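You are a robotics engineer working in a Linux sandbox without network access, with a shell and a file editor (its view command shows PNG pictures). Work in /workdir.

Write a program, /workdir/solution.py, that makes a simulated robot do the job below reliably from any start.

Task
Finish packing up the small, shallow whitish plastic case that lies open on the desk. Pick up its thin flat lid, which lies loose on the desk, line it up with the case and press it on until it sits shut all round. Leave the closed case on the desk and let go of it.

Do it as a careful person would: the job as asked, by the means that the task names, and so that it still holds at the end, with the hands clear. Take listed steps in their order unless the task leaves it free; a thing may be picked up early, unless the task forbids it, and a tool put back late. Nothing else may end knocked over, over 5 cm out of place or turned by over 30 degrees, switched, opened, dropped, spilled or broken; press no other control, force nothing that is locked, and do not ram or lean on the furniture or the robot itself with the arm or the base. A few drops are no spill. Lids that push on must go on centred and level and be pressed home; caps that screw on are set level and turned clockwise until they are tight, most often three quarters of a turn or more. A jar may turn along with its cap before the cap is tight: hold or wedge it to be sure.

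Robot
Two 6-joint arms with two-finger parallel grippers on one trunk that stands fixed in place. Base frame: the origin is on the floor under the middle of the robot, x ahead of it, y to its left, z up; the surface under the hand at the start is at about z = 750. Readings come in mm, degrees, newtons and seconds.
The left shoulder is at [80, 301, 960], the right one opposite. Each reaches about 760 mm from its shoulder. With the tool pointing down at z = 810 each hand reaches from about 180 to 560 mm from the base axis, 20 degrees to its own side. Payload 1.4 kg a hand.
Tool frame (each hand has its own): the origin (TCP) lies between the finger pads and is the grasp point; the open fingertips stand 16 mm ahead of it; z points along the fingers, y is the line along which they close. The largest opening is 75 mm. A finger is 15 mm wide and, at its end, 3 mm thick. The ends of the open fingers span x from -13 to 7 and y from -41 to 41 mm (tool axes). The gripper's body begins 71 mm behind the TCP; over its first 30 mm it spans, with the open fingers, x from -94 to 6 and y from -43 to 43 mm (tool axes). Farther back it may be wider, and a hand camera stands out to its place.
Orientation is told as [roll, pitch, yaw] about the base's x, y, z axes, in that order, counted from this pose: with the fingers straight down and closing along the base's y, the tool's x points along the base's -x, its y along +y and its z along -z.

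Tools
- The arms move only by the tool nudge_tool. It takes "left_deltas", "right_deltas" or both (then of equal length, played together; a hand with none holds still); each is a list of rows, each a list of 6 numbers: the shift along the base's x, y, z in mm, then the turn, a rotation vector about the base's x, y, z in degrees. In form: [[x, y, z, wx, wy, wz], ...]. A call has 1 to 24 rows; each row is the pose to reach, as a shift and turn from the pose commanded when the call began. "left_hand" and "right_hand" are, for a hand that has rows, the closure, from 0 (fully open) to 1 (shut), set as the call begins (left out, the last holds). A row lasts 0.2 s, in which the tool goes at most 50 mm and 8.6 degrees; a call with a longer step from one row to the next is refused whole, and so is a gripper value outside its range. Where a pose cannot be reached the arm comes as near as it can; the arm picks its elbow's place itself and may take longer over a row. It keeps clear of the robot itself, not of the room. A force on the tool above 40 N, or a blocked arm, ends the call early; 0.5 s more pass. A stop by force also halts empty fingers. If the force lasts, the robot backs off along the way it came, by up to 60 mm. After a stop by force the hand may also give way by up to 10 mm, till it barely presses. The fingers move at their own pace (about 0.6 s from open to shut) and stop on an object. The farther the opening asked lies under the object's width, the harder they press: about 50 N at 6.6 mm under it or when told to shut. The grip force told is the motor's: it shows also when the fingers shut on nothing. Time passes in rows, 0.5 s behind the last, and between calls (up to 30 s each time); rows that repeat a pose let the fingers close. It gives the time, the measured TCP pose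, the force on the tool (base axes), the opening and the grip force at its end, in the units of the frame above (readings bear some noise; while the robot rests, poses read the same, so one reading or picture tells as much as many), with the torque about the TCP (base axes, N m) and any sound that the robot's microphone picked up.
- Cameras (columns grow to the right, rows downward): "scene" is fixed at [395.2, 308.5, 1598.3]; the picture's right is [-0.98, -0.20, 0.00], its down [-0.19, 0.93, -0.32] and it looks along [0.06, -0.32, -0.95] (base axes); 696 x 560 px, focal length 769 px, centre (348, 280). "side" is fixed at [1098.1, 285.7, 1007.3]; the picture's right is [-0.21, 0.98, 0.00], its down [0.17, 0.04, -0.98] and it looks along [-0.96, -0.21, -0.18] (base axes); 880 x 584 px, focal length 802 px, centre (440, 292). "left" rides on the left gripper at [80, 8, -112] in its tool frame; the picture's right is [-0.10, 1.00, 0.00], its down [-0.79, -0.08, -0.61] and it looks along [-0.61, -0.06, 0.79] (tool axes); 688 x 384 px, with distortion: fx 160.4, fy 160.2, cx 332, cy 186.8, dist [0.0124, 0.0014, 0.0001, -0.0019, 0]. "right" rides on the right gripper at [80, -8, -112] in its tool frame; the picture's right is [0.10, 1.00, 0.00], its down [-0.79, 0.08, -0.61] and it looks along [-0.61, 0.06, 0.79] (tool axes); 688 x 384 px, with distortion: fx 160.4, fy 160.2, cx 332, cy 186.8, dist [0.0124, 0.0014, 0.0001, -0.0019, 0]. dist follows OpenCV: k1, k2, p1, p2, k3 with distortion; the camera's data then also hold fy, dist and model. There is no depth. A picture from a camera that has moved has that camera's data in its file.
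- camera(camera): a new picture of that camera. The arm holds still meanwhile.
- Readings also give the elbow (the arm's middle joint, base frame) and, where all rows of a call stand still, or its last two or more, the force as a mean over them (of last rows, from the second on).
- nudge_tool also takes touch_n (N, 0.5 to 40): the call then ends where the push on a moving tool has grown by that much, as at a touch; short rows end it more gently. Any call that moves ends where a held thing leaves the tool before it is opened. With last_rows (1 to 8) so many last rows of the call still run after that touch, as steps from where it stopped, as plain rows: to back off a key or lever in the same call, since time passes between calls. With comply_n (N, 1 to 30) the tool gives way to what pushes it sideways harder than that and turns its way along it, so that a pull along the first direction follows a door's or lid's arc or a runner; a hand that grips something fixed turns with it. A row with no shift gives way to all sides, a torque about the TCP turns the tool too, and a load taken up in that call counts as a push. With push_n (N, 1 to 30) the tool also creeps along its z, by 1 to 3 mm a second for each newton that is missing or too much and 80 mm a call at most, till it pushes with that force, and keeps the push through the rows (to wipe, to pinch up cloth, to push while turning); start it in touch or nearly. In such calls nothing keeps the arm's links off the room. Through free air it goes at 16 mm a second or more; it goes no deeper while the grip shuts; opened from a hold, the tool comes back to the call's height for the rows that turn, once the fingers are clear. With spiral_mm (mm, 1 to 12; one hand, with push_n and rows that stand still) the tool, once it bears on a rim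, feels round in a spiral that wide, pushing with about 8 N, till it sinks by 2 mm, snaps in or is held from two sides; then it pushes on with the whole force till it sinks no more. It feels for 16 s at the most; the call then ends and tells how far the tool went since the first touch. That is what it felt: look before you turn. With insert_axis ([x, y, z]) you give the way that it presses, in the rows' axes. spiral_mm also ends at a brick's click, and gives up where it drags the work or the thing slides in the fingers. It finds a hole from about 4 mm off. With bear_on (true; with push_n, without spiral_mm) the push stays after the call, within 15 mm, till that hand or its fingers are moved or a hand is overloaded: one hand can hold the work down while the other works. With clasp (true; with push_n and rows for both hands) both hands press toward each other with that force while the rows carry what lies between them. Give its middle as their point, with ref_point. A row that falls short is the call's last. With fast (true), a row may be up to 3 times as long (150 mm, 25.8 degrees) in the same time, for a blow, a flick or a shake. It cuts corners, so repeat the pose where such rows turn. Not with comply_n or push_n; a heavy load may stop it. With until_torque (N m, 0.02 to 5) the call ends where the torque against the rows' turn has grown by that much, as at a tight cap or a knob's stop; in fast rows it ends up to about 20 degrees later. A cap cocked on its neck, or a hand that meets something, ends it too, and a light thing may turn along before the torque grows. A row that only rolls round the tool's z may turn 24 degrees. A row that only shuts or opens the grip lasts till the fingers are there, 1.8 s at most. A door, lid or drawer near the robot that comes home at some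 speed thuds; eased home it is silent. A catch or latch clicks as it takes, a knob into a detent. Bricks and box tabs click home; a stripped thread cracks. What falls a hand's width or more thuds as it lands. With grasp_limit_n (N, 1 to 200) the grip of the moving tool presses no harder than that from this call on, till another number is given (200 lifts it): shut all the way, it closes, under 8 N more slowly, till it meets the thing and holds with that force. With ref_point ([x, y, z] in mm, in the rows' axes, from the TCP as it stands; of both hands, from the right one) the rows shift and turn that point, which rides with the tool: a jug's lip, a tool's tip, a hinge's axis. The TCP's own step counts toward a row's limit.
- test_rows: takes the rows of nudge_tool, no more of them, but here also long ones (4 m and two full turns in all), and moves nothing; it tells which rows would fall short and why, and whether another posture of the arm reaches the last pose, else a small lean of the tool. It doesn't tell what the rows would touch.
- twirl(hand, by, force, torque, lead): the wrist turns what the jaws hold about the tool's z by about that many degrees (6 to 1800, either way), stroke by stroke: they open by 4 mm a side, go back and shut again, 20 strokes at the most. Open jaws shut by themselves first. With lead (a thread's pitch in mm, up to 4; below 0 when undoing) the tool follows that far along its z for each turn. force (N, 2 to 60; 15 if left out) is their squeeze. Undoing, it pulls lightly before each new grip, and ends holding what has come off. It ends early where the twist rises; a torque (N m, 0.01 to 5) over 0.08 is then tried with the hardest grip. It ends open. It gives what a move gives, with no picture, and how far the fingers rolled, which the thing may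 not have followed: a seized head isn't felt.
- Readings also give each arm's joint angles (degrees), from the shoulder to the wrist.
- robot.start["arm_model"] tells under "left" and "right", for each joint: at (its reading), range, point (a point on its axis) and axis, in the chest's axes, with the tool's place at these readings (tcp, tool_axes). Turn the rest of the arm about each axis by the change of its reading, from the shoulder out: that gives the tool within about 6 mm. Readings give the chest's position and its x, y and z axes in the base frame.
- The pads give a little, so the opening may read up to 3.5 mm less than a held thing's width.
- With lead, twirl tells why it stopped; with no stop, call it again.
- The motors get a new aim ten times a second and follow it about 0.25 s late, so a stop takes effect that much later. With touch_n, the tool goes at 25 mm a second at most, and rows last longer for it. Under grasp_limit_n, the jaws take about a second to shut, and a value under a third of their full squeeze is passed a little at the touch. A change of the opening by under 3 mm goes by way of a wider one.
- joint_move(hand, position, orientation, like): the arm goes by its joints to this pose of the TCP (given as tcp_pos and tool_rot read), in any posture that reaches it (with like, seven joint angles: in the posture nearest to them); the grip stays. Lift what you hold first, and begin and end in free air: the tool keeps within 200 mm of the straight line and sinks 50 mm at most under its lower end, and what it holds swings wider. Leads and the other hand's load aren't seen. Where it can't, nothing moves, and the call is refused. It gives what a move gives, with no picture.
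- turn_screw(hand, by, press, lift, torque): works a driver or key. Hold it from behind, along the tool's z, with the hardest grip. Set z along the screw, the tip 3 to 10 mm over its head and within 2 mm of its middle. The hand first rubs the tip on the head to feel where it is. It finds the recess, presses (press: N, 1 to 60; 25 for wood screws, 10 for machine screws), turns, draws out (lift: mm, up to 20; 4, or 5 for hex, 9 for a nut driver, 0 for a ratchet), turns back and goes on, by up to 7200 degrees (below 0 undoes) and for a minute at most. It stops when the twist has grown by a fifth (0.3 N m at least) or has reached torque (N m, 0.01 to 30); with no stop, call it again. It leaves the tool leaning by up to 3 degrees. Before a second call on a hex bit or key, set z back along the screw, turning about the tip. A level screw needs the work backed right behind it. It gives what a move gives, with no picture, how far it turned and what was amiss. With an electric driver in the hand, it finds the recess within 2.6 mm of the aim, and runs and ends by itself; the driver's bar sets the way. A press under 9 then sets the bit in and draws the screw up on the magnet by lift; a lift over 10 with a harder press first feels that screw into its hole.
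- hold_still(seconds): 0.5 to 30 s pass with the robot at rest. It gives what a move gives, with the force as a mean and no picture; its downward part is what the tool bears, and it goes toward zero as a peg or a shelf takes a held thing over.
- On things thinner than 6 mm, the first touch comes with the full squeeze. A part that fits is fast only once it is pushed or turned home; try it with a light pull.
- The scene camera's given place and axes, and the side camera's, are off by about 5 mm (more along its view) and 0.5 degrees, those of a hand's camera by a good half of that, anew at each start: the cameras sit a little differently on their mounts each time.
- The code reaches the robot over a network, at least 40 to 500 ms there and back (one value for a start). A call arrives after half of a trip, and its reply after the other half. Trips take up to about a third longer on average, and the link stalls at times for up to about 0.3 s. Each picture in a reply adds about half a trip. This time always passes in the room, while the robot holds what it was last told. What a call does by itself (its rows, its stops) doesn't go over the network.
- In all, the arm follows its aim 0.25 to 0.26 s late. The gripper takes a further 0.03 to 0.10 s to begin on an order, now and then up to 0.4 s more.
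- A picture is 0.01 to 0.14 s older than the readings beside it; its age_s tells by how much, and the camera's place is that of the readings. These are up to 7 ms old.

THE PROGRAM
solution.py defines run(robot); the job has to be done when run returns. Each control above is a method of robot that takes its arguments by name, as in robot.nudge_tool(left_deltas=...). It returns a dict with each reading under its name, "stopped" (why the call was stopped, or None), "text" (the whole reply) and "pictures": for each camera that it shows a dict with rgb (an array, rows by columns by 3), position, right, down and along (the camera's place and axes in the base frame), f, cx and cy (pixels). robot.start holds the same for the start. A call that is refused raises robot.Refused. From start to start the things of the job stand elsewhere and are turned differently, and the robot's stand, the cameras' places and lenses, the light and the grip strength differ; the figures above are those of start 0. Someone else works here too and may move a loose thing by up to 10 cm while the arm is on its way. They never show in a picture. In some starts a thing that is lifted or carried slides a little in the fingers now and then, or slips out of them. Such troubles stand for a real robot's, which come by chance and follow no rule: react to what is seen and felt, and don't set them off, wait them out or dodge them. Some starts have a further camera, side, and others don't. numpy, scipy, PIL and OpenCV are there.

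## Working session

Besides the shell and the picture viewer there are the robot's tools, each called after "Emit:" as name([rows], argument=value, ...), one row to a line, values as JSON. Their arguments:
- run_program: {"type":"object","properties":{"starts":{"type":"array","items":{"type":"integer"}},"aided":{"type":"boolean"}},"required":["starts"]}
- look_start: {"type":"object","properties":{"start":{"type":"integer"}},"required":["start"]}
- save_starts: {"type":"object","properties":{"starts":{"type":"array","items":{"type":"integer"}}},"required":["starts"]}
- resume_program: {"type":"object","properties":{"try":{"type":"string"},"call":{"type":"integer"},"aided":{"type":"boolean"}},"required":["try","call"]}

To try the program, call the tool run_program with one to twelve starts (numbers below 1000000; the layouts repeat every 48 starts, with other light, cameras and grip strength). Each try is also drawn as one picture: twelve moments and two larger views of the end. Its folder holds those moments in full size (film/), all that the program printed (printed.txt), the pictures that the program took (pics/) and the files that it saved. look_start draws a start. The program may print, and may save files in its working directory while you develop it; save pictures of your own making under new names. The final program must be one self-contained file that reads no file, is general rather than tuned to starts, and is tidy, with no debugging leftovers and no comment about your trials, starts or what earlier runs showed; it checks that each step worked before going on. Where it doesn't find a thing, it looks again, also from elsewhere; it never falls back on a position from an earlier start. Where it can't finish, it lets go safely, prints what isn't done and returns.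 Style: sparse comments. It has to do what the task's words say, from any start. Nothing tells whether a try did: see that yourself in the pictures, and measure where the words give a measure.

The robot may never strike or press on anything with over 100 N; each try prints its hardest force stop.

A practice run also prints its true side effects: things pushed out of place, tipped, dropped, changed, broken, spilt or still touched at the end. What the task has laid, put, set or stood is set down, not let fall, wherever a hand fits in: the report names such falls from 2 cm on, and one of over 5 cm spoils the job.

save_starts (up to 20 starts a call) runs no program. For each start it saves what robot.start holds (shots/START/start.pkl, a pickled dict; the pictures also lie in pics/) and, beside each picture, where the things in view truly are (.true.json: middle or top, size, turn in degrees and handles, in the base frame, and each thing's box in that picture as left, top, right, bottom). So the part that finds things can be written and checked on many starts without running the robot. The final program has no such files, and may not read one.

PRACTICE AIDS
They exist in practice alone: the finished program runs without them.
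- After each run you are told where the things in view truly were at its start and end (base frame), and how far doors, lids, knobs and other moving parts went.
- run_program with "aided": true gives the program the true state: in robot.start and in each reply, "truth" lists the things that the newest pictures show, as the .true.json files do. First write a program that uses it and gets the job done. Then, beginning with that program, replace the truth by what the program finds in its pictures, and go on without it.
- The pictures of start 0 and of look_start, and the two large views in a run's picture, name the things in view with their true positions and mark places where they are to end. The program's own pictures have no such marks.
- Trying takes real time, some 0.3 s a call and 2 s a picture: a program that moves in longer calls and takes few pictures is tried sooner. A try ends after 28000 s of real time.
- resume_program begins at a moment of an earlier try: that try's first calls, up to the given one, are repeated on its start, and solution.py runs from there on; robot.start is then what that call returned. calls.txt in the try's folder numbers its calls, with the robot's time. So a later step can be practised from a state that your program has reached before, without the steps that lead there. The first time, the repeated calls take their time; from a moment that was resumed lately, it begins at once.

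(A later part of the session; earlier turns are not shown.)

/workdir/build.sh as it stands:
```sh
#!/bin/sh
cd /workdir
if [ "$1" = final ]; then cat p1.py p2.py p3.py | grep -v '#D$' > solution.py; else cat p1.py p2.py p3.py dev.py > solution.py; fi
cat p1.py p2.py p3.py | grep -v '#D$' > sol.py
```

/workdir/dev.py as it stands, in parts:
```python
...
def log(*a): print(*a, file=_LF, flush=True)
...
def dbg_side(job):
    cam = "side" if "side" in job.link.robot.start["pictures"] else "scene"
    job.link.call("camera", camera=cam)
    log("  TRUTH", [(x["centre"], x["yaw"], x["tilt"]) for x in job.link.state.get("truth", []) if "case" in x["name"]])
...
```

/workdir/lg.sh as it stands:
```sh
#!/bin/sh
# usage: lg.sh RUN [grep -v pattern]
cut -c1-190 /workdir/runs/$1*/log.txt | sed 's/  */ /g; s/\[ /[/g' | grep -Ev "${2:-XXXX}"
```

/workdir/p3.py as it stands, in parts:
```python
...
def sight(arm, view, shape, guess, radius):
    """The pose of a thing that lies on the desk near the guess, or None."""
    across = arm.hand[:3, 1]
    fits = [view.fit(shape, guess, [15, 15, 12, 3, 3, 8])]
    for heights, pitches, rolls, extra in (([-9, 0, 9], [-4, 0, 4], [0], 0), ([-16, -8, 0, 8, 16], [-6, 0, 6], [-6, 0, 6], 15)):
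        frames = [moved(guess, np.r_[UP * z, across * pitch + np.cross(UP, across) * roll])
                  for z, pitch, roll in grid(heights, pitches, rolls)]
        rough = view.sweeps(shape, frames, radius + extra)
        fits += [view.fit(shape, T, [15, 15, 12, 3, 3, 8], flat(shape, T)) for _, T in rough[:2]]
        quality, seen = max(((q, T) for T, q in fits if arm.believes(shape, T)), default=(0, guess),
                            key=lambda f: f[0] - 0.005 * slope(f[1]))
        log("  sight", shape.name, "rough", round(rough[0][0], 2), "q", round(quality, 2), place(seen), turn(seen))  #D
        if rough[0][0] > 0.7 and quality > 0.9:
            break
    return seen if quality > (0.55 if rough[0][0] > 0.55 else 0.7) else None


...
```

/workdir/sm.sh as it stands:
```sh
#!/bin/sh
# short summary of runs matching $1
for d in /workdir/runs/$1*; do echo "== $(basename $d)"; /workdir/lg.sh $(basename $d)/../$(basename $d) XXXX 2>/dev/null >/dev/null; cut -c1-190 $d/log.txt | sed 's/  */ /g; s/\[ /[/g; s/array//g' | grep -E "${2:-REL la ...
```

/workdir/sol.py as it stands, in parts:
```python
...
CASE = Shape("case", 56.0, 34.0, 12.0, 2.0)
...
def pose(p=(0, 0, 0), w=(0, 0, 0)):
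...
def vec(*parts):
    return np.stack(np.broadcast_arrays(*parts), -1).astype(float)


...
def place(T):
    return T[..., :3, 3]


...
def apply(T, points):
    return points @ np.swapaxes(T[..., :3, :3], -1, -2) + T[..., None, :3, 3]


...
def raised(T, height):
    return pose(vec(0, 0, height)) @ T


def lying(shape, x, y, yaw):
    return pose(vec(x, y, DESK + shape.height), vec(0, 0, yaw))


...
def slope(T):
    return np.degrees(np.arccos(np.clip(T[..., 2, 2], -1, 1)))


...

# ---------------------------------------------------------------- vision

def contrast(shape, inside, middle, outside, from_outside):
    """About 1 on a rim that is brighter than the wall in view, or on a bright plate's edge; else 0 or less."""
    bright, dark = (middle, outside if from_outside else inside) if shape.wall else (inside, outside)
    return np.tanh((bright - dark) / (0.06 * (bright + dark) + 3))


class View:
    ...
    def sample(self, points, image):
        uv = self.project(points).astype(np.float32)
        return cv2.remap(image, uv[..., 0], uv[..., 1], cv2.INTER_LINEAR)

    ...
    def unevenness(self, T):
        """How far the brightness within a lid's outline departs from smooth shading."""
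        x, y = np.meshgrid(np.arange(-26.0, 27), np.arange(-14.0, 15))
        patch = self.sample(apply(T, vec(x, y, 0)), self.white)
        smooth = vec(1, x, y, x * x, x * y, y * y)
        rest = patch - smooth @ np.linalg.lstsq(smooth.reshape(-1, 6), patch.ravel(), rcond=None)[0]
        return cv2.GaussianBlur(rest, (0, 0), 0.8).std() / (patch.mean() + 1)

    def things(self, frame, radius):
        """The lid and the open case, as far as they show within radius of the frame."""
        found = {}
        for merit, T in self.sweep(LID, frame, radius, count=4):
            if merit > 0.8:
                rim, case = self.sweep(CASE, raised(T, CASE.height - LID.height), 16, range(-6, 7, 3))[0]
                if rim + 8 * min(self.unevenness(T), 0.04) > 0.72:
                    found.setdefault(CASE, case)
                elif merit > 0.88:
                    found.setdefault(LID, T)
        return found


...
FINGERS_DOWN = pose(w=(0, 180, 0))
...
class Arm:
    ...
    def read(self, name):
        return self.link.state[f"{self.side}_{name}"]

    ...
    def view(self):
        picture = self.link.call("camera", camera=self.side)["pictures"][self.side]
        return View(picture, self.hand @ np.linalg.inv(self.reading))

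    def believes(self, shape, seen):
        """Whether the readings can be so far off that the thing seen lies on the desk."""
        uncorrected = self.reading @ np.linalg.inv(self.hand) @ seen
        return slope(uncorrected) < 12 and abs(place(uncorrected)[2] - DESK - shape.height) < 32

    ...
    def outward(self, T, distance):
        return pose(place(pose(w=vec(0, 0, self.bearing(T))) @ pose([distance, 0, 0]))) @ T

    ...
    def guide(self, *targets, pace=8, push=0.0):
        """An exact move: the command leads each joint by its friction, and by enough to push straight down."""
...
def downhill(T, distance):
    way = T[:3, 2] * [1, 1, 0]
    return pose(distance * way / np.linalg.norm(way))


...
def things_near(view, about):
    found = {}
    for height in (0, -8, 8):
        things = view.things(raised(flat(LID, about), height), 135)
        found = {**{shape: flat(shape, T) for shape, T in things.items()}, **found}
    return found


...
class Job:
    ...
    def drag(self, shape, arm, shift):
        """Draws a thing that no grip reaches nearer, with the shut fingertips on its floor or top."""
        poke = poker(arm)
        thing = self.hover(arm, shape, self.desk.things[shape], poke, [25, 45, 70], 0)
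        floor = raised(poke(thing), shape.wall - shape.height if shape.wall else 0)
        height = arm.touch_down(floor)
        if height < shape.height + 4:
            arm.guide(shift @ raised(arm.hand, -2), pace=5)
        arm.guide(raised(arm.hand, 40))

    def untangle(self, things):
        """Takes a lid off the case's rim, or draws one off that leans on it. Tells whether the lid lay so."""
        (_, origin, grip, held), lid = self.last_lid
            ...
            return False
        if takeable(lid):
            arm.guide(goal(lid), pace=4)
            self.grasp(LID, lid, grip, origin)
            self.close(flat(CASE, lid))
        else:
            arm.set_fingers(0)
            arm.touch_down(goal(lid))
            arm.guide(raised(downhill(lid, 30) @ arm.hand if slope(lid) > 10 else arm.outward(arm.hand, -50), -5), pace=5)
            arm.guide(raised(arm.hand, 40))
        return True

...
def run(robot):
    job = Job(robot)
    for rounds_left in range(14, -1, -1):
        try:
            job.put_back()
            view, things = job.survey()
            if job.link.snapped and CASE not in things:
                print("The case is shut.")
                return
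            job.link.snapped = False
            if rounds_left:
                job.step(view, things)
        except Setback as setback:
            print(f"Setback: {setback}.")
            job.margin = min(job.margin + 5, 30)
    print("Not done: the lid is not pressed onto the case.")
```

```bash
cd /workdir && cp p1.py bak/p1_ctx3.py && cp p3.py bak/p3_ctx3.py && cp p2.py bak/p2_ctx3.py && python3 - <<'E'
import re
s=open('p1.py').read()
s=s.replace('''        x, y = np.meshgrid(np.arange(-26.0, 27), np.arange(-14.0, 15))
        patch = self.sample(apply(T, vec(x, y, 0)), self.white)
''','''        x, y, _ = np.moveaxis(PATCH, -1, 0)
        patch = self.sample(apply(T, PATCH), self.white)
''')
s=s.replace('''    def things(self, frame, radius):
''','''    def pale(self, T):
        patch = self.sample(apply(T, PATCH), self.rgb)
        return np.percentile(patch.min(-1) / (patch.max(-1) + 1), 30) > 0.62

    def things(self, frame, radius):
''')
s=s.replace("            if merit > 0.8:\n","            if merit > 0.8 and self.pale(T):\n")
s=s.replace('''def contrast(shape''','''PATCH = vec(*np.meshgrid(np.arange(-26, 27), np.arange(-14, 15)), 0)


def contrast(shape''',1)
s=s.replace("# ---------------------------------------------------------------- vision\n\nPATCH","# ---------------------------------------------------------------- vision\n\nPATCH")
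open('p1.py','w').write(s)
s=open('p3.py').read()
s=s.replace('''        if height < shape.height + 4:
            arm.guide(shift @ raised(arm.hand, -2), pace=5)
            dbg_side(self)  #D
''','''        if height < shape.height + 4:
            # Fingers that lie flat bear on the rim, and a long stroke would tip the case over.
            share = 0.3 if shape.wall and slope(floor @ FINGERS_DOWN) > 50 else 1
            arm.guide(pose(share * place(shift)) @ arm.hand, pace=5, push=3)
            dbg_side(self)  #D
''')
s=s.replace('''            arm.guide(raised(downhill(lid, 30) @ arm.hand if slope(lid) > 10 else arm.outward(arm.hand, -50), -5), pace=5)
''','''            away = downhill(lid, 30) @ arm.hand if slope(lid) > 10 else arm.outward(arm.hand, -50)
            arm.guide(raised(away, -4), pace=5, push=3)
''')
s=s.replace("for rounds_left in range(14, -1, -1):","for rounds_left in range(19, -1, -1):")
open('p3.py','w').write(s)
E
./build.sh dev && cat > t15.py <<'E'
import pickle,glob,re
from sol import *
np.set_printoptions(precision=2,suppress=True,linewidth=200)
def val(v,T):
    p=v.sample(apply(T,PATCH),v.rgb);return np.percentile(p.min(-1)/(p.max(-1)+1),30)
P=pickle.load(open('runs/030_start7/pics.pkl','rb'))
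v=View(P[14][2]['pictures']['right']);print(val(v,lying(CASE,725.7,-271.9,47)), things_near(v,pose(P[14][2]['right_tcp_pos'])).keys())
v=View(P[15][2]['pictures']['right']);print(val(v,pose([739.4,-252.3,753.2],[2.6,1.7,47.2])))
E
python3 t15.py
```

```text
0.4672637 dict_keys([])
0.50113094
```

```bash
cd /workdir && python3 - <<'E'
s=open('p3.py').read()
s=s.replace('''        quality, seen = max(((q, T) for T, q in fits if arm.believes(shape, T)), default=(0, guess),
                            key=lambda f: f[0] - 0.005 * slope(f[1]))
''','''        plausible = [(q, T) for T, q in fits if arm.believes(shape, T) and view.pale(T)]
        quality, seen = max(plausible, default=(0, guess), key=lambda f: f[0] - 0.005 * slope(f[1]))
        if not all(view.pale(T) for T, q in fits if q > 0.7): log("   !! NOT PALE")  #D
''')
open('p3.py','w').write(s)
E
./build.sh dev
```

```text
(no output)
```

Emit:
run_program(starts=[7,29,34,74,78,79,57,55,77,82], aided=true)

```text
start 7: the program ran to its end; ended at 206 s after 96 calls; force stops 0; side effects: none; picture: runs/033_start7/film.png
truly, at the start (base frame, mm): small plastic case middle [718.0, 52.0, 756.0], turned 66.0 degrees; plastic case lid middle [474.0, -49.0, 752.0], turned -135.0 degrees; pen middle [573.0, -219.0, 755.0], turned -65.0 degrees; stubby screwdriver middle [629.0, -148.0, 766.0], turned -25.0 degrees; computer mouse middle [651.0, -396.0, 769.0], turned -129.0 degrees; right control key middle [709.0, -276.0, 775.0], slid to -0.0 (shut 0.0, open 4.0); menu key middle [723.0, -258.0, 775.0], slid to -0.0 (shut 0.0, open 4.0); function key middle [738.0, -239.0, 775.0], slid to -0.0 (shut 0.0, open 4.0); right shift key middle [732.0, -277.0, 776.0], slid to -0.0 (shut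 0.0, open 4.0); cereal bowl middle [530.0, -544.0, 784.0], turned -135.0 degrees; right alt key middle [752.0, -220.0, 775.0], slid to -0.0 (shut 0.0, open 4.0); enter key middle [744.0, -292.0, 776.0], slid to -0.0 (shut 0.0, open 4.0)
truly, at the end (base frame, mm): small plastic case middle [493.0, 48.0, 756.0], turned 38.0 degrees; kitchen scale middle [283.0, -594.0, 759.0], turned -135.0 degrees; kitchen scale tare button middle [183.0, -572.0, 769.0], slid to -0.0 (shut 0.0, open 2.0); cereal bowl middle [530.0, -544.0, 784.0], turned -135.0 degrees; drive dock middle [481.0, -693.0, 776.0], turned -135.0 degrees; computer mouse middle [651.0, -396.0, 769.0], turned -129.0 degrees; pen middle [573.0, -219.0, 755.0], turned -65.0 degrees
truly, parts that move: right control key slides from 0 (shut) to 4 (open) mm: -0 at the start, -0 to -0 on the way, -0 at the end; menu key slides from 0 (shut) to 4 (open) mm: -0 at the start, -0 to -0 on the way, -0 at the end; function key slides from 0 (shut) to 4 (open) mm: -0 at the start, -0 to -0 on the way, -0 at the end; right shift key slides from 0 (shut) to 4 (open) mm: -0 at the start, -0 to -0 on the way, -0 at the end; right alt key slides from 0 (shut) to 4 (open) mm: -0 at the start, -0 to -0 on the way, -0 at the end; enter key slides from 0 (shut) to 4 (open) mm: -0 at the start, -0 to -0 on the way, -0 at the end; kitchen scale tare button slides from 0 (shut) to 2 (open) mm: -0 at the start, -0 to -0 on the way, -0 at the end; dock power button slides from 0 (shut) to 2 (open) mm: -0 at the start, -0 to -0 on the way, -0 at the end
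The case is shut.

start 29: the program ran to its end; ended at 267 s after 146 calls; force stops 0; side effects: none; picture: runs/033_start29/film.png
truly, at the start (base frame, mm): small plastic case middle [735.0, 58.0, 756.0], turned -106.0 degrees; plastic case lid middle [509.0, -14.0, 752.0], turned -135.0 degrees; pen middle [608.0, -184.0, 755.0], turned -65.0 degrees; stubby screwdriver middle [665.0, -113.0, 766.0], turned -25.0 degrees; computer mouse middle [686.0, -361.0, 769.0], turned -129.0 degrees; right control key middle [744.0, -241.0, 775.0], slid to -0.0 (shut 0.0, open 4.0); menu key middle [759.0, -222.0, 775.0], slid to -0.0 (shut 0.0, open 4.0); cereal bowl middle [566.0, -509.0, 784.0], turned -135.0 degrees; kitchen scale tare button middle [218.0, -537.0, 769.0], slid to -0.0 (shut 0.0, open 2.0); kitchen scale middle [318.0, -559.0, 759.0], turned -135.0 degrees; function key middle [773.0, -203.0, 775.0], slid to -0.0 (shut 0.0, open 4.0); right shift key middle [768.0, -241.0, 776.0], slid to -0.0 (shut 0.0, open 4.0)
truly, at the end (base frame, mm): small plastic case middle [480.0, 67.0, 756.0], turned -139.0 degrees; kitchen scale tare button middle [218.0, -537.0, 769.0], slid to -0.0 (shut 0.0, open 2.0); kitchen scale middle [318.0, -559.0, 759.0], turned -135.0 degrees; cereal bowl middle [566.0, -509.0, 784.0], turned -135.0 degrees; drive dock middle [516.0, -658.0, 776.0], turned -135.0 degrees
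truly, parts that move: right control key slides from 0 (shut) to 4 (open) mm: -0 at the start, -0 to -0 on the way, -0 at the end; menu key slides from 0 (shut) to 4 (open) mm: -0 at the start, -0 to -0 on the way, -0 at the end; kitchen scale tare button slides from 0 (shut) to 2 (open) mm: -0 at the start, -0 to -0 on the way, -0 at the end; function key slides from 0 (shut) to 4 (open) mm: -0 at the start, -0 to -0 on the way, -0 at the end; right shift key slides from 0 (shut) to 4 (open) mm: -0 at the start, -0 to -0 on the way, -0 at the end; dock copy button slides from 0 (shut) to 2 (open) mm: -0 at the start, -0 to -0 on the way, -0 at the end; dock power button slides from 0 (shut) to 2 (open) mm: -0 at the start, -0 to -0 on the way, -0 at the end; system key slides from 0 (shut) to 4 (open) mm: -0 at the start, -0 to -0 on the way, -0 at the end
The case is shut.

start 34: the program ran to its end; ended at 548 s after 326 calls; force stops 0; side effects: none; picture: runs/033_start34/film.png
truly, at the start (base frame, mm): small plastic case middle [714.0, 37.0, 756.0], turned -141.0 degrees; plastic case lid middle [509.0, -14.0, 752.0], turned -135.0 degrees; pen middle [608.0, -184.0, 755.0], turned -65.0 degrees
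truly, at the end (base frame, mm): small plastic case middle [528.0, -109.0, 756.0], turned -133.0 degrees; kitchen scale tare button middle [219.0, -537.0, 769.0], slid to -0.0 (shut 0.0, open 2.0); kitchen scale middle [318.0, -559.0, 759.0], turned -135.0 degrees; cereal bowl middle [566.0, -509.0, 784.0], turned -135.0 degrees; drive dock middle [516.0, -658.0, 776.0], turned -135.0 degrees
truly, parts that move: kitchen scale tare button slides from 0 (shut) to 2 (open) mm: -0 at the start, -0 to -0 on the way, -0 at the end; dock copy button slides from 0 (shut) to 2 (open) mm: -0 at the start, -0 to -0 on the way, -0 at the end; dock power button slides from 0 (shut) to 2 (open) mm: -0 at the start, -0 to -0 on the way, -0 at the end; left alt key slides from 0 (shut) to 4 (open) mm: -0 at the start, -0 to -0 on the way, -0 at the end; system key slides from 0 (shut) to 4 (open) mm: -0 at the start, -0 to -0 on the way, -0 at the end; space key slides from 0 (shut) to 4 (open) mm: -0 at the start, -0 to -0 on the way, -0 at the end; left control key slides from 0 (shut) to 4 (open) mm: -0 at the start, -0 to -0 on the way, -0 at the end; x key slides from 0 (shut) to 4 (open) mm: -0 at the start, -0 to -0 on the way, -0 at the end
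Setback: the lid did not snap in.
The case is shut.

start 74: the program ran to its end; ended at 185 s after 99 calls; force stops 0; side effects: none; picture: runs/033_start74/film.png
truly, at the start (base frame, mm): small plastic case middle [735.0, 99.0, 756.0], turned 98.0 degrees; plastic case lid middle [509.0, -14.0, 752.0], turned -135.0 degrees; pen middle [608.0, -184.0, 755.0], turned -65.0 degrees; stubby screwdriver middle [665.0, -113.0, 766.0], turned -25.0 degrees
truly, at the end (base frame, mm): small plastic case middle [535.0, 75.0, 756.0], turned 66.0 degrees; kitchen scale tare button middle [219.0, -537.0, 769.0], slid to -0.0 (shut 0.0, open 2.0); kitchen scale middle [318.0, -559.0, 759.0], turned -135.0 degrees; cereal bowl middle [566.0, -509.0, 784.0], turned -135.0 degrees; drive dock middle [516.0, -658.0, 776.0], turned -135.0 degrees
truly, parts that move: kitchen scale tare button slides from 0 (shut) to 2 (open) mm: -0 at the start, -0 to -0 on the way, -0 at the end; dock copy button slides from 0 (shut) to 2 (open) mm: -0 at the start, -0 to -0 on the way, -0 at the end; dock power button slides from 0 (shut) to 2 (open) mm: -0 at the start, -0 to -0 on the way, -0 at the end; system key slides from 0 (shut) to 4 (open) mm: -0 at the start, -0 to -0 on the way, -0 at the end; left control key slides from 0 (shut) to 4 (open) mm: -0 at the start, -0 to -0 on the way, -0 at the end; left alt key slides from 0 (shut) to 4 (open) mm: -0 at the start, -0 to -0 on the way, -0 at the end; left shift key slides from 0 (shut) to 4 (open) mm: -0 at the start, -0 to -0 on the way, -0 at the end; z key slides from 0 (shut) to 4 (open) mm: -0 at the start, -0 to -0 on the way, -0 at the end
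The case is shut.

start 78: the program ran to its end; ended at 123 s after 65 calls; force stops 0; side effects: none; picture: runs/033_start78/film.png
truly, at the start (base frame, mm): small plastic case middle [696.0, 84.0, 756.0], turned 26.0 degrees; plastic case lid middle [509.0, -85.0, 752.0], turned -135.0 degrees; pen middle [608.0, -254.0, 755.0], turned -65.0 degrees; stubby screwdriver middle [665.0, -184.0, 766.0], turned -25.0 degrees
truly, at the end (base frame, mm): small plastic case middle [489.0, 3.0, 756.0], turned 33.0 degrees; kitchen scale tare button middle [219.0, -607.0, 769.0], slid to -0.0 (shut 0.0, open 2.0); kitchen scale middle [318.0, -629.0, 759.0], turned -135.0 degrees; cereal bowl middle [566.0, -580.0, 784.0], turned -135.0 degrees; drive dock middle [516.0, -728.0, 776.0], turned -135.0 degrees; pen middle [608.0, -254.0, 755.0], turned -65.0 degrees; computer mouse middle [686.0, -431.0, 769.0], turned -129.0 degrees
truly, parts that move: kitchen scale tare button slides from 0 (shut) to 2 (open) mm: -0 at the start, -0 to -0 on the way, -0 at the end; dock power button slides from 0 (shut) to 2 (open) mm: -0 at the start, -0 to -0 on the way, -0 at the end; dock copy button slides from 0 (shut) to 2 (open) mm: -0 at the start, -0 to -0 on the way, -0 at the end; left control key slides from 0 (shut) to 4 (open) mm: -0 at the start, -0 to -0 on the way, -0 at the end; system key slides from 0 (shut) to 4 (open) mm: -0 at the start, -0 to -0 on the way, -0 at the end; left alt key slides from 0 (shut) to 4 (open) mm: -0 at the start, -0 to -0 on the way, -0 at the end; left shift key slides from 0 (shut) to 4 (open) mm: -0 at the start, -0 to -0 on the way, -0 at the end; z key slides from 0 (shut) to 4 (open) mm: -0 at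 the start, -0 to -0 on the way, -0 at the end
The case is shut.

start 79: the program ran to its end; ended at 607 s after 316 calls; force stops 0; side effects: none; picture: runs/033_start79/film.png
truly, at the start (base frame, mm): small plastic case middle [747.0, 170.0, 756.0], turned 10.0 degrees; plastic case lid middle [544.0, -49.0, 752.0], turned -135.0 degrees; pen middle [643.0, -219.0, 755.0], turned -65.0 degrees; stubby screwdriver middle [700.0, -148.0, 766.0], turned -25.0 degrees
truly, at the end (base frame, mm): small plastic case middle [722.0, 156.0, 756.0], turned 11.0 degrees; kitchen scale tare button middle [254.0, -572.0, 769.0], slid to -0.0 (shut 0.0, open 2.0); kitchen scale middle [354.0, -594.0, 759.0], turned -135.0 degrees; cereal bowl middle [601.0, -544.0, 784.0], turned -135.0 degrees; drive dock middle [552.0, -693.0, 776.0], turned -135.0 degrees
truly, parts that move: kitchen scale tare button slides from 0 (shut) to 2 (open) mm: -0 at the start, -0 to -0 on the way, -0 at the end; dock power button slides from 0 (shut) to 2 (open) mm: -0 at the start, -0 to -0 on the way, -0 at the end; left control key slides from 0 (shut) to 4 (open) mm: -0 at the start, -0 to -0 on the way, -0 at the end; system key slides from 0 (shut) to 4 (open) mm: -0 at the start, -0 to -0 on the way, -0 at the end; left alt key slides from 0 (shut) to 4 (open) mm: -0 at the start, -0 to -0 on the way, -0 at the end; left shift key slides from 0 (shut) to 4 (open) mm: -0 at the start, -0 to -0 on the way, -0 at the end; z key slides from 0 (shut) to 4 (open) mm: -0 at the start, -0 to -0 on the way, -0 at the end; x key slides from 0 (shut) to 4 (open) mm: -0 at the start, -0 to -0 on the way, -0 at the end
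Not done: the lid is not pressed onto the case.

start 57: the program ran to its end; ended at 85 s after 50 calls; force stops 0; side effects: none; picture: runs/033_start57/film.png
truly, at the start (base frame, mm): small plastic case middle [678.0, 217.0, 756.0], turned -71.0 degrees; plastic case lid middle [509.0, -14.0, 752.0], turned -135.0 degrees; pen middle [608.0, -184.0, 755.0], turned -65.0 degrees; stubby screwdriver middle [665.0, -113.0, 766.0], turned -25.0 degrees
truly, at the end (base frame, mm): small plastic case middle [547.0, 80.0, 756.0], turned -115.0 degrees; kitchen scale tare button middle [219.0, -537.0, 769.0], slid to -0.0 (shut 0.0, open 2.0); kitchen scale middle [318.0, -559.0, 759.0], turned -135.0 degrees; cereal bowl middle [566.0, -509.0, 784.0], turned -135.0 degrees; drive dock middle [516.0, -658.0, 776.0], turned -135.0 degrees
truly, parts that move: dock power button slides from 0 (shut) to 2 (open) mm: -0 at the start, -0 to -0 on the way, -0 at the end; left control key slides from 0 (shut) to 4 (open) mm: -0 at the start, -0 to -0 on the way, -0 at the end; system key slides from 0 (shut) to 4 (open) mm: -0 at the start, -0 to -0 on the way, -0 at the end; left shift key slides from 0 (shut) to 4 (open) mm: -0 at the start, -0 to -0 on the way, -0 at the end; space key slides from 0 (shut) to 4 (open) mm: -0 at the start, -0 to -0 on the way, -0 at the end; caps lock key slides from 0 (shut) to 4 (open) mm: -0 at the start, -0 to -0 on the way, -0 at the end; n key slides from 0 (shut) to 4 (open) mm: -0 at the start, -0 to -0 on the way, -0 at the end; left alt key slides from 0 (shut) to 4 (open) mm: -0 at the start, -0 to -0 on the way, -0 at the end
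The case is shut.

start 55: the program ran to its end; ended at 203 s after 111 calls; force stops 0; side effects: none; picture: runs/033_start55/film.png
truly, at the start (base frame, mm): small plastic case middle [718.0, 52.0, 756.0], turned 66.0 degrees; plastic case lid middle [474.0, -49.0, 752.0], turned -135.0 degrees; pen middle [573.0, -219.0, 755.0], turned -65.0 degrees; stubby screwdriver middle [629.0, -148.0, 766.0], turned -25.0 degrees
truly, at the end (base frame, mm): small plastic case middle [492.0, 42.0, 756.0], turned 37.0 degrees; kitchen scale tare button middle [183.0, -572.0, 769.0], slid to -0.0 (shut 0.0, open 2.0); kitchen scale middle [283.0, -594.0, 759.0], turned -135.0 degrees; cereal bowl middle [530.0, -544.0, 784.0], turned -135.0 degrees; dock copy button middle [433.0, -701.0, 802.0], slid to -0.0 (shut 0.0, open 2.0); drive dock middle [481.0, -693.0, 776.0], turned -135.0 degrees; computer mouse middle [651.0, -396.0, 769.0], turned -129.0 degrees; pen middle [573.0, -219.0, 755.0], turned -65.0 degrees
truly, parts that move: kitchen scale tare button slides from 0 (shut) to 2 (open) mm: -0 at the start, -0 to -0 on the way, -0 at the end; dock power button slides from 0 (shut) to 2 (open) mm: -0 at the start, -0 to -0 on the way, -0 at the end; dock copy button slides from 0 (shut) to 2 (open) mm: -0 at the start, -0 to -0 on the way, -0 at the end; left control key slides from 0 (shut) to 4 (open) mm: -0 at the start, -0 to -0 on the way, -0 at the end; system key slides from 0 (shut) to 4 (open) mm: -0 at the start, -0 to -0 on the way, -0 at the end; left alt key slides from 0 (shut) to 4 (open) mm: -0 at the start, -0 to -0 on the way, -0 at the end; left shift key slides from 0 (shut) to 4 (open) mm: -0 at the start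, -0 to -0 on the way, -0 at the end; z key slides from 0 (shut) to 4 (open) mm: -0 at the start, -0 to -0 on the way, -0 at the end
The case is shut.

start 77: the program ran to its end; ended at 212 s after 112 calls; force stops 0; side effects: none; picture: runs/033_start77/film.png
truly, at the start (base frame, mm): small plastic case middle [735.0, 58.0, 756.0], turned -106.0 degrees; plastic case lid middle [509.0, -14.0, 752.0], turned -135.0 degrees; pen middle [608.0, -184.0, 755.0], turned -65.0 degrees; stubby screwdriver middle [665.0, -113.0, 766.0], turned -25.0 degrees
truly, at the end (base frame, mm): small plastic case middle [544.0, 124.0, 756.0], turned -115.0 degrees; kitchen scale tare button middle [219.0, -537.0, 769.0], slid to -0.0 (shut 0.0, open 2.0); kitchen scale middle [318.0, -559.0, 759.0], turned -135.0 degrees; cereal bowl middle [566.0, -509.0, 784.0], turned -135.0 degrees; drive dock middle [516.0, -658.0, 776.0], turned -135.0 degrees
truly, parts that move: kitchen scale tare button slides from 0 (shut) to 2 (open) mm: -0 at the start, -0 to -0 on the way, -0 at the end; dock copy button slides from 0 (shut) to 2 (open) mm: -0 at the start, -0 to -0 on the way, -0 at the end; dock power button slides from 0 (shut) to 2 (open) mm: -0 at the start, -0 to -0 on the way, -0 at the end; left alt key slides from 0 (shut) to 4 (open) mm: -0 at the start, -0 to -0 on the way, -0 at the end; system key slides from 0 (shut) to 4 (open) mm: -0 at the start, -0 to -0 on the way, -0 at the end; left control key slides from 0 (shut) to 4 (open) mm: -0 at the start, -0 to -0 on the way, -0 at the end; space key slides from 0 (shut) to 4 (open) mm: -0 at the start, -0 to -0 on the way, -0 at the end; z key slides from 0 (shut) to 4 (open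) mm: -0 at the start, -0 to -0 on the way, -0 at the end
The case is shut.

start 82: the program ran to its end; ended at 301 s after 149 calls; force stops 0; side effects: none; picture: runs/033_start82/film.png
truly, at the start (base frame, mm): small plastic case middle [714.0, 37.0, 756.0], turned -141.0 degrees; plastic case lid middle [509.0, -14.0, 752.0], turned -135.0 degrees; pen middle [608.0, -184.0, 755.0], turned -65.0 degrees; stubby screwdriver middle [665.0, -113.0, 766.0], turned -25.0 degrees
truly, at the end (base frame, mm): small plastic case middle [502.0, -112.0, 756.0], turned -134.0 degrees; kitchen scale tare button middle [219.0, -537.0, 769.0], slid to -0.0 (shut 0.0, open 2.0); kitchen scale middle [318.0, -559.0, 759.0], turned -135.0 degrees; cereal bowl middle [566.0, -509.0, 784.0], turned -135.0 degrees; drive dock middle [516.0, -658.0, 776.0], turned -135.0 degrees
truly, parts that move: kitchen scale tare button slides from 0 (shut) to 2 (open) mm: -0 at the start, -0 to -0 on the way, -0 at the end; dock copy button slides from 0 (shut) to 2 (open) mm: -0 at the start, -0 to -0 on the way, -0 at the end; dock power button slides from 0 (shut) to 2 (open) mm: -0 at the start, -0 to -0 on the way, -0 at the end; left alt key slides from 0 (shut) to 4 (open) mm: -0 at the start, -0 to -0 on the way, -0 at the end; space key slides from 0 (shut) to 4 (open) mm: -0 at the start, -0 to -0 on the way, -0 at the end; c key slides from 0 (shut) to 4 (open) mm: -0 at the start, -0 to -0 on the way, -0 at the end; v key slides from 0 (shut) to 4 (open) mm: -0 at the start, -0 to -0 on the way, -0 at the end; b key slides from 0 (shut) to 4 (open) mm: -0 at the start, -0 to -0 on the way, -0 at the end
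The case is shut.
```

```bash
cd /workdir; ./sm.sh 033_start79 'survey|drag|down|TRUTH|SETBACK|relocate|!!' | head -40; ./sm.sh 033_start34 'survey|drag|REL land|SETBACK|relocate|direct|SNAP|ahead|!!'; grep -l "NOT PALE" runs/033*/log.txt
```

```text
== 033_start79
survey {'lid': ([536.7, -49.7, 755. , 45. ]), 'case': ([739.9, 170.1, 762. , 10. ])}
drag case
 down [4.3 0.3 1.8 -0. -0.8 0. ]
 TRUTH [([747.0, 170.0, 756.0], 10.0, 0), ([544.0, -49.0, 752.0], -135.0, 0)]
 TRUTH [([744.0, 170.0, 756.0], 10.0, 0), ([544.0, -49.0, 752.0], -135.0, 0)]
survey {'lid': ([536.7, -49.7, 755. , 45. ]), 'case': ([735.9, 169.4, 762. , 10. ])}
drag case
 down [2.4 -2.1 1.8 -0.3 -1.1 -0.1]
 TRUTH [([743.0, 170.0, 756.0], 10.0, 0), ([544.0, -49.0, 752.0], -135.0, 0)]
 TRUTH [([740.0, 170.0, 756.0], 10.0, 0), ([544.0, -49.0, 752.0], -135.0, 0)]
survey {'lid': ([536.7, -49.7, 755. , 45. ]), 'case': ([731. , 168.5, 762. , 10. ])}
drag case
 down [2.9 -1.1 1.6 -0.3 -0.9 -0.2]
 TRUTH [([739.0, 169.0, 756.0], 10.0, 0), ([544.0, -49.0, 752.0], -135.0, 0)]
 TRUTH [([737.0, 169.0, 756.0], 10.0, 0), ([544.0, -49.0, 752.0], -135.0, 0)]
survey {'lid': ([536.7, -49.7, 755. , 45. ]), 'case': ([727.1, 167.8, 762. , 10. ])}
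drag case
 down [3. -2.1 1.8 -0.1 -1. -0.5]
 TRUTH [([735.0, 169.0, 756.0], 10.0, 0), ([544.0, -49.0, 752.0], -135.0, 0)]
 TRUTH [([731.0, 169.0, 756.0], 10.0, 0), ([544.0, -49.0, 752.0], -135.0, 0)]
survey {'lid': ([536.7, -49.7, 755. , 45. ]), 'case': ([723. , 168.1, 762. , 10. ])}
drag case
 down [2.5 -2.3 1.2 -0.1 -0.6 -0.3]
 TRUTH [([730.0, 168.0, 756.0], 10.0, 0), ([544.0, -49.0, 752.0], -135.0, 0)]
 TRUTH [([729.0, 168.0, 756.0], 10.0, 0), ([544.0, -49.0, 752.0], -135.0, 0)]
survey {'lid': ([536.7, -49.7, 755. , 45. ]), 'case': ([721.2, 166.8, 762. , 10. ])}
drag case
 down [3.5 -0.1 0.9 -0.2 -0.8 0. ]
 TRUTH [([729.0, 168.0, 756.0], 10.0, 0), ([544.0, -49.0, 752.0], -135.0, 0)]
 TRUTH [([729.0, 168.0, 756.0], 10.0, 0), ([544.0, -49.0, 752.0], -135.0, 0)]
survey {'lid': ([536.7, -49.7, 755. , 45. ]), 'case': ([721.3, 165.8, 762. , 10. ])}
drag case
 down [3.1 0.4 1.5 -0.3 -0.6 0. ]
 TRUTH [([728.0, 167.0, 756.0], 10.0, 0), ([544.0, -49.0, 752.0], -135.0, 0)]
 TRUTH [([728.0, 166.0, 756.0], 10.0, 0), ([544.0, -49.0, 752.0], -135.0, 0)]
survey {'lid': ([536.7, -49.7, 755. , 45. ]), 'case': ([720.4, 165.6, 762. , 10. ])}
drag case
 down [3.3 -1.1 1.4 -0.4 -1. 0. ]
 TRUTH [([728.0, 166.0, 756.0], 10.0, 0), ([544.0, -49.0, 752.0], -135.0, 0)]
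== 033_start34
survey {'lid': ([517.6, -13.6, 755. , 45. ]), 'case': ([725.7, 37.6, 762. , 40. ])}
drag case
survey {'lid': ([517.6, -13.6, 755. , 45. ]), 'case': ([712.6, 42.3, 762. , 40. ])}
drag case
survey {'lid': ([517.6, -13.6, 755. , 45. ]), 'case': ([699. , 47.9, 762. , 37. ])}
drag case
survey {'lid': ([517.6, -13.6, 755. , 45. ]), 'case': ([685.3, 52.2, 762. , 38. ])}
drag case
survey {'lid': ([517.6, -13.6, 755. , 45. ]), 'case': ([674.7, 57.1, 762. , 35. ])}
drag case
survey {'lid': ([517.6, -13.6, 755. , 45. ]), 'case': ([623.3, 71.1, 762. , 35. ])}
relocate case left [3. 39. -1.5] [525. -105. 762.] 42.741874161583
survey {'lid': ([517.6, -13.6, 755. , 45. ]), 'case': ([528.9, -114. , 762. , 45. ])}
direct right [0. 18. -0.] 21
 REL land [-2.5 1.6 -2.1] [0.2 0.6 0.1] TRUE [-3.6 0.5 0.5] yaw 0 tilt 1 case [520 -114 756]
SNAP False 20
 ahead 0.2
 REL land [0.4 -0.1 -2.4] [-0.1 -0.1 0.1] TRUE [-5. 0.5 0.5] yaw 1 tilt 1 case [523 -112 756]
SNAP False 20
 ahead 0.4
 REL land [-2.4 1.7 -2. ] [0.3 0.6 -0. ] TRUE [-3.6 2. 0.5] yaw 0 tilt 1 case [522 -112 756]
SNAP False 20
 ahead 0.1
 REL land [-2.5 0.6 -1.8] [0.2 0.6 0.2] TRUE [-5. 0.6 0.5] yaw 0 tilt 1 case [523 -111 756]
SNAP False 20
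 ahead 0.0
 REL land [-1.2 1.1 -2.2] [0.1 0.2 -0.1] TRUE [-3.6 2. 0.5] yaw 0 tilt 1 case [523 -111 756]
SNAP False 20
 ahead 0.3
 REL land [-2. 0.3 -3.6] [0. 0.5 0.2] TRUE [-3.6 0.6 -0.5] yaw 0 tilt 2 case [523 -111 756]
SNAP False 20
 ahead 1.4
 REL land [-1.6 1.1 -2. ] [0.1 0.7 -0.2] TRUE [-5.7 1.3 1.5] yaw 1 tilt 1 case [523 -109 756]
SNAP False 20
 ahead 0.1
 REL land [-1.3 1.2 -1.4] [0.1 0.1 0.3] TRUE [-3.6 0.6 1.5] yaw 1 tilt 1 case [524 -109 756]
SNAP False 20
 ahead -0.3
 REL land [-1.9 -0.7 -1.5] [0.1 0.2 -0. ] TRUE [-5.7 1.3 1.5] yaw 0 tilt 1 case [527 -108 756]
SNAP False 20
 ahead -0.2
 REL land [-2.9 0.9 -1. ] [0.2 0.6 0.1] TRUE [-4.3 1.3 1.5] yaw 0 tilt 1 case [528 -108 756]
SNAP False 20
 ahead -0.6
SETBACK the lid did not snap in
survey {'lid': ([515.5, -10.1, 755. , 45. ]), 'case': ([536. , -108.4, 762. , 45. ])}
direct right [0. 20. -0.] 23
 REL land [-2. 0.6 -2.4] [0.1 0.4 0. ] TRUE [-4.3 1.3 0.5] yaw 0 tilt 1 case [529 -108 756]
SNAP False 20
 ahead 0.4
 REL land [0.9 1.6 -1.5] [-0.1 0.1 -0.2] TRUE [0.7 -0.7 0.5] yaw 0 tilt 1 case [527 -109 756]
SNAP True 14
survey {'lid': ([537.4, -111.2, 755. , 45. ])}
```

```bash
cd /workdir && ./lg.sh 033_start79 | sed -n 1,22p | cut -c1-120; ./lg.sh 033_start34 | awk '/^direct/{f=1} f' | sed -n 14,75p | cut -c1-140
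```

```text
 l t2.1 [272.3 451.6 939.7] lag [-0.8 2.3 -0.4 0. 0.5 -0.2] Fz 1.1 op 75.0
 r t5.5 [274.3 -449.3 938.2] lag [1.3 -0.2 -1.8 -0.1 0.4 -0. ] Fz 1.3 op 75.0
 [pic 0 scene t5.5]
survey {'lid': array([536.7, -49.7, 755. , 45. ]), 'case': array([739.9, 170.1, 762. , 10. ])}
drag case
 l t13.2 [729.8 173. 868.1] lag [0.2 1. 3.1 0.1 -0.5 0. ] Fz 0.8 op 0.0
 l t14.6 [744.4 170.9 836.5] lag [-1.4 2. 4.5 0.2 -0.1 0. ] Fz 1.7 op 0.0
 [pic 1 left t14.6]
 sight case rough 0.99 q 1.0 [747. 173. 755.1] [-0.2 2.7 8.6]
 off [12.3 1.5 -81.2 -13.4 1. 8.9] level 2
 l t17.3 [754.1 173.6 803.1] lag [-0.3 -0.4 6.3 0.4 -0.2 -0.2] Fz 1.6 op 0.0
 [pic 2 left t17.3]
 sight case rough 0.95 q 1.0 [751.8 173.9 760.6] [0.4 -0.2 9.3]
 off [3.5 -1. -42.6 0.3 -0.8 0.1] level 1
 l t19.6 [757.8 172.3 786.8] lag [0.3 1.1 5.3 -0.4 0.1 0.2] Fz 2.3 op 0.0
 [pic 3 left t19.6]
 sight case rough 0.92 q 0.99 [751.4 170.7 762. ] [0.2 -0.1 9.1]
 off [-0.5 -2.8 -24.8 0.2 -0.1 -0.3] level 0
 l t23.4 [761.6 169.9 753.8] lag [4.8 1.6 13.4 -0.4 -0.7 0.2] Fz 2.1 op 0.0
 down [4.3 0.3 1.8 -0. -0.8 0. ]
 [pic 4 side t23.4]
 TRUTH [([747.0, 170.0, 756.0], 10.0, 0), ([544.0, -49.0, 752.0], -135.0, 0)]
 off [0.1 0.9 -13.3 -0.1 0. -0.1] level 0
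 r t223.9 [506.9 -6.5 754.1] lag [1.6 -0.8 18.4 0.4 -0.3 0.2] Fz 5.7 op 57.7
 down [-1.9 -1.7 -0.9 -0.2 0.3 0. ] tilt 18.0
 r t226.5 [508.9 -4.1 753.9] lag [3.6 1.6 18.2 0.7 -0.6 0.1] Fz 4.9 op 34.8
 r t228.5 [507.9 -5.5 789.1] lag [-2.5 -3.2 -10.1 -0.5 1.1 -0. ] Fz -1.7 op 34.8
 r t231.0 [474.9 -67.2 789.3] lag [-1.4 0.4 1.7 -0.1 -0. -0.4] Fz 0.9 op 34.8
 [pic 41 right t231.0]
 held q 0.93 0.95 [-4.3 0.9 -1.1 0.6 -0.4 -0.4]
 sight case rough 0.98 q 0.99 [518. -110.3 761.5] [0.1 -0.3 42.3]
 r t234.5 [511.8 -96.1 785.6] lag [0.7 1.5 5.1 0.1 -0.5 -0.3] Fz 0.4 op 34.8
 [pic 42 right t234.5]
 held q 0.92 0.92 [0.4 0.1 0.1 0.1 0.1 0. ]
 case q 1.0 [2.3 2.1 0. -0. 0. 0.2]
 REL hover [2.5 18.2 18.4] [0.2 0.2 -0.3] TRUE [0.6 18.4 19.5] yaw 0 tilt 1 case [520 -114 756]
 r t236.8 [525.8 -106.9 778.9] lag [0.5 1.1 4.5 -0. -0.6 -0.4] Fz 0.6 op 34.8
 [pic 43 right t236.8]
 held q 0.92 0.85 [-0.1 0. 0. 0.2 -0. -0.2]
 case q 1.0 [0.6 1.1 0. -0. 0. -0.2]
 REL hover [4.3 0.4 11.7] [0.2 -0. -0.3] TRUE [3.5 0.9 13.5] yaw 0 tilt 1 case [520 -114 756]
 r t239.2 [523.4 -110.4 771.5] lag [-2.1 0.5 -4.6 -0.4 0.9 -0.1] Fz -0.3 op 34.8
 [pic 44 right t239.2]
 REL low [0.2 -0.5 4.3] [0.1 0.2 -0. ] TRUE [-0.7 -0.7 5.5] yaw 0 tilt 1 case [520 -114 756]
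 r t241.1 [520. -110.5 765.1] lag [6. 1.7 17. 0.5 -1.4 -0.2] Fz 5.0 op 34.8
 [pic 45 right t241.1]
 REL land [-2.5 1.6 -2.1] [0.2 0.6 0.1] TRUE [-3.6 0.5 0.5] yaw 0 tilt 1 case [520 -114 756]
 r t243.4 [519.3 -110.6 763.8] lag [20.5 8.9 27.3 1.8 -4.6 0.1] Fz 7.0 op 34.8
 r t245.4 [518.7 -111. 762.8] lag [37. 15.5 46.2 3.1 -7.9 0.1] Fz 13.0 op 34.8
 r t247.4 [518.4 -111.1 761.5] lag [54.5 22.9 63.5 4.7 -11.5 0.1] Fz 18.5 op 34.8
SNAP False 20
 r t249.5 [519.9 -109.5 764.6] lag [5.1 3.2 6.8 0.6 -1.4 0.1] Fz 1.6 op 34.8
 [pic 46 right t249.5]
 REL after [-1.8 2.4 -2.6] [0.1 0.4 0.2] TRUE [-3.6 0.5 -0.5] yaw 0 tilt 2 case [520 -114 756]
 ahead 0.2
 r t251.6 [519.3 -110.6 789.8] lag [-3.4 -1.2 -10.2 -0.4 1.1 0. ] Fz -2.0 op 34.8
 r t254.0 [482.2 -67.6 789.1] lag [-0.9 1.1 0.4 -0.1 -0.2 0. ] Fz 0.8 op 34.8
 [pic 47 right t254.0]
 held q 0.94 0.94 [0.4 -0.1 -0. -0.9 1.2 0.2]
 sight case rough 0.97 q 0.99 [517.8 -110.1 762.7] [-0. 0.3 42.6]
 r t257.7 [512.5 -95.4 784.3] lag [-0.9 0.6 3.6 -0.3 -0.2 -0.5] Fz 0.8 op 34.8
 [pic 48 right t257.7]
 held q 0.94 0.92 [-0.3 0.2 0. 0.1 0. -0. ]
 case q 1.0 [1.2 2. -0.1 0. 0. 0.1]
 REL hover [4.4 17.4 17.3] [-0.1 -0. -0.5] TRUE [2.8 17.8 19.5] yaw 0 tilt 1 case [519 -114 756]
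 r t260.1 [524.9 -107.5 777.8] lag [0.6 0.2 3.6 0.1 -0.7 -0.5] Fz 0.9 op 34.8
 [pic 49 right t260.1]
 held q 0.92 0.73 [0.1 -0.2 0.2 0.1 0.1 0. ]
 case q 1.0 [0.5 0.7 -0. 0. 0. -0.1]
 REL hover [4.4 -0.3 11. ] [0.2 -0. -0.2] TRUE [2.8 0.1 13.5] yaw 0 tilt 1 case [519 -114 756]
 r t262.4 [521. -111.3 769. ] lag [-3.7 0.8 -6.6 -0.2 1.1 -0.2] Fz -0.4 op 34.8
 [pic 50 right t262.4]
 REL low [-1. -0.4 2.2] [-0. 0.4 -0.2] TRUE [-2.1 0.6 3.5] yaw 0 tilt 1 case [519 -114 756]
 r t264.2 [521.8 -110.1 764.4] lag [9.3 2.6 16.7 0.6 -2.2 -0.4] Fz 5.6 op 34.8
 [pic 51 right t264.2]
 REL land [0.4 -0.1 -2.4] [-0.1 -0.1 0.1] TRUE [-5. 0.5 0.5] yaw 1 tilt 1 case [523 -112 756]
 r t266.5 [521.7 -110.7 763.3] lag [23.3 9.2 28.1 2.1 -5. 0. ] Fz 7.7 op 34.8
 r t268.5 [520.4 -110.7 761.4] lag [40.7 16.9 46.3 3.6 -8.5 0.1] Fz 12.2 op 34.8
 r t270.5 [519.5 -110.4 759.9] lag [59.2 25.4 63.4 5.2 -12.2 0.1] Fz 19.0 op 34.8
SNAP False 20
 r t272.5 [522.2 -109.4 763.3] lag [6.1 3.1 6.4 0.6 -1.3 0. ] Fz 2.3 op 34.8
 [pic 52 right t272.5]
 REL after [1.2 0.1 -3.5] [-0.1 -0.2 0.1] TRUE [-4.2 -0.2 -0.5] yaw 0 tilt 2 case [522 -112 756]
 ahead 0.4
```

```bash
cd /workdir && ./sm.sh 03[03] 'REL land|SNAP|direct' | grep -v '^SNAP False' | cut -c1-100 | sed 's/ case .*//' | awk '/^==/{printf "\n%s ",$2;next}/^direct/{printf "%s%s%s ",$2,$3,$4;next}/SNAP/{printf " S%s",$3;next}{sub(/REL land/,"");sub(/\] \[[^]]*\] TRUE/,"] T");sub(/yaw.*/,"");printf "|%s",$0}' | cut -c1-260
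```

```text
030_start0 right[0.20. |  [-0.4 0. -0.9] T [0.7 -0.7 -0.5]  S14
030_start1 right[0.6. right[0.20. |  [-0.9 -1.3 -1.2] T [0. -0. -0.5]  S14
030_start12 right[0.6. |  [-1. -1.4 -2.8] T [-0. -0. 0.5]  S14
030_start13 right[0.6. |  [-2.4 1.6 -3.6] T [-3.6 2. 2.5] |  [0.5 0.8 -0.9] T [-0. 0. 0.5]  S14
030_start29 
030_start3 right[0.6. |  [-0.5 -0.4 -0.8] T [0.8 -0.6 -0.5]  S14
030_start32 right[0.6. |  [-1.5 0.1 -2.4] T [-1.8 0.8 0.5]  S20
030_start34 right[0.18. |  [-1.9 1.2 -2.5] T [-3.6 0.5 0.5] |  [-2.1 2. -3.2] T [-3.6 1.9 0.5] |  [-0.3 1.4 -2.7] T [0.7 0.7 0.5]  S8
030_start6 right[0.6. |  [-0.8 -1.1 -1.7] T [0.9 -0.4 0.5]  S14
030_start68 right[0.6. |  [-1.1 0.1 -2.8] T [-0. 0. 0.5]  S14
030_start7 
030_start8 right[0.16. |  [-1.3 0.5 -1.5] T [0.6 0.8 -0.5]  S14
033_start29 right[0.24. |  [-0.3 0.1 -2.6] T [-3.6 0.4 -0.5] |  [1.7 0. -1.6] T [0. -0. -0.5]  S14
033_start34 right[0.18. |  [-2.5 1.6 -2.1] T [-3.6 0.5 0.5] |  [0.4 -0.1 -2.4] T [-5. 0.5 0.5] |  [-2.4 1.7 -2. ] T [-3.6 2. 0.5] |  [-2.5 0.6 -1.8] T [-5. 0.6 0.5] |  [-1.2 1.1 -2.2] T [-3.6 2. 0.5] |  [-2. 0.3 -3.6] T [-3.6 0.6 -0.5] |  [-1.6 1.1 -2. ] T [-5
033_start55 right[0.22. |  [1.1 -0.4 0.5] T [2.7 0.6 0.5] |  [-1.9 -0.8 0.5] T [0.5 0.8 0.5]  S14
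033_start57 left[3.20. |  [1.2 -0.1 -1.6] T [0.9 0.4 -0.5]  S14
033_start7 right[0.24. |  [2.8 -0.9 0.3] T [4.4 -0.4 0.5] |  [-1.7 -0.2 -0.7] T [-0. -0. -0.5]  S14
033_start74 left[3.20. |  [-0.1 -0.6 -1.1] T [0.9 0.4 -0.5]  S14
033_start77 left[3.20. |  [0.9 -0. -2.6] T [-0.9 -0.7 0.5]  S14
033_start78 right[0.18. |  [1. 0.6 -1.4] T [0. 0. -0.5]  S14
033_start79 
033_start82 right[0.16. |  [0.4 0.3 -1.4] T [-0. 0. 0.5]  S14
```

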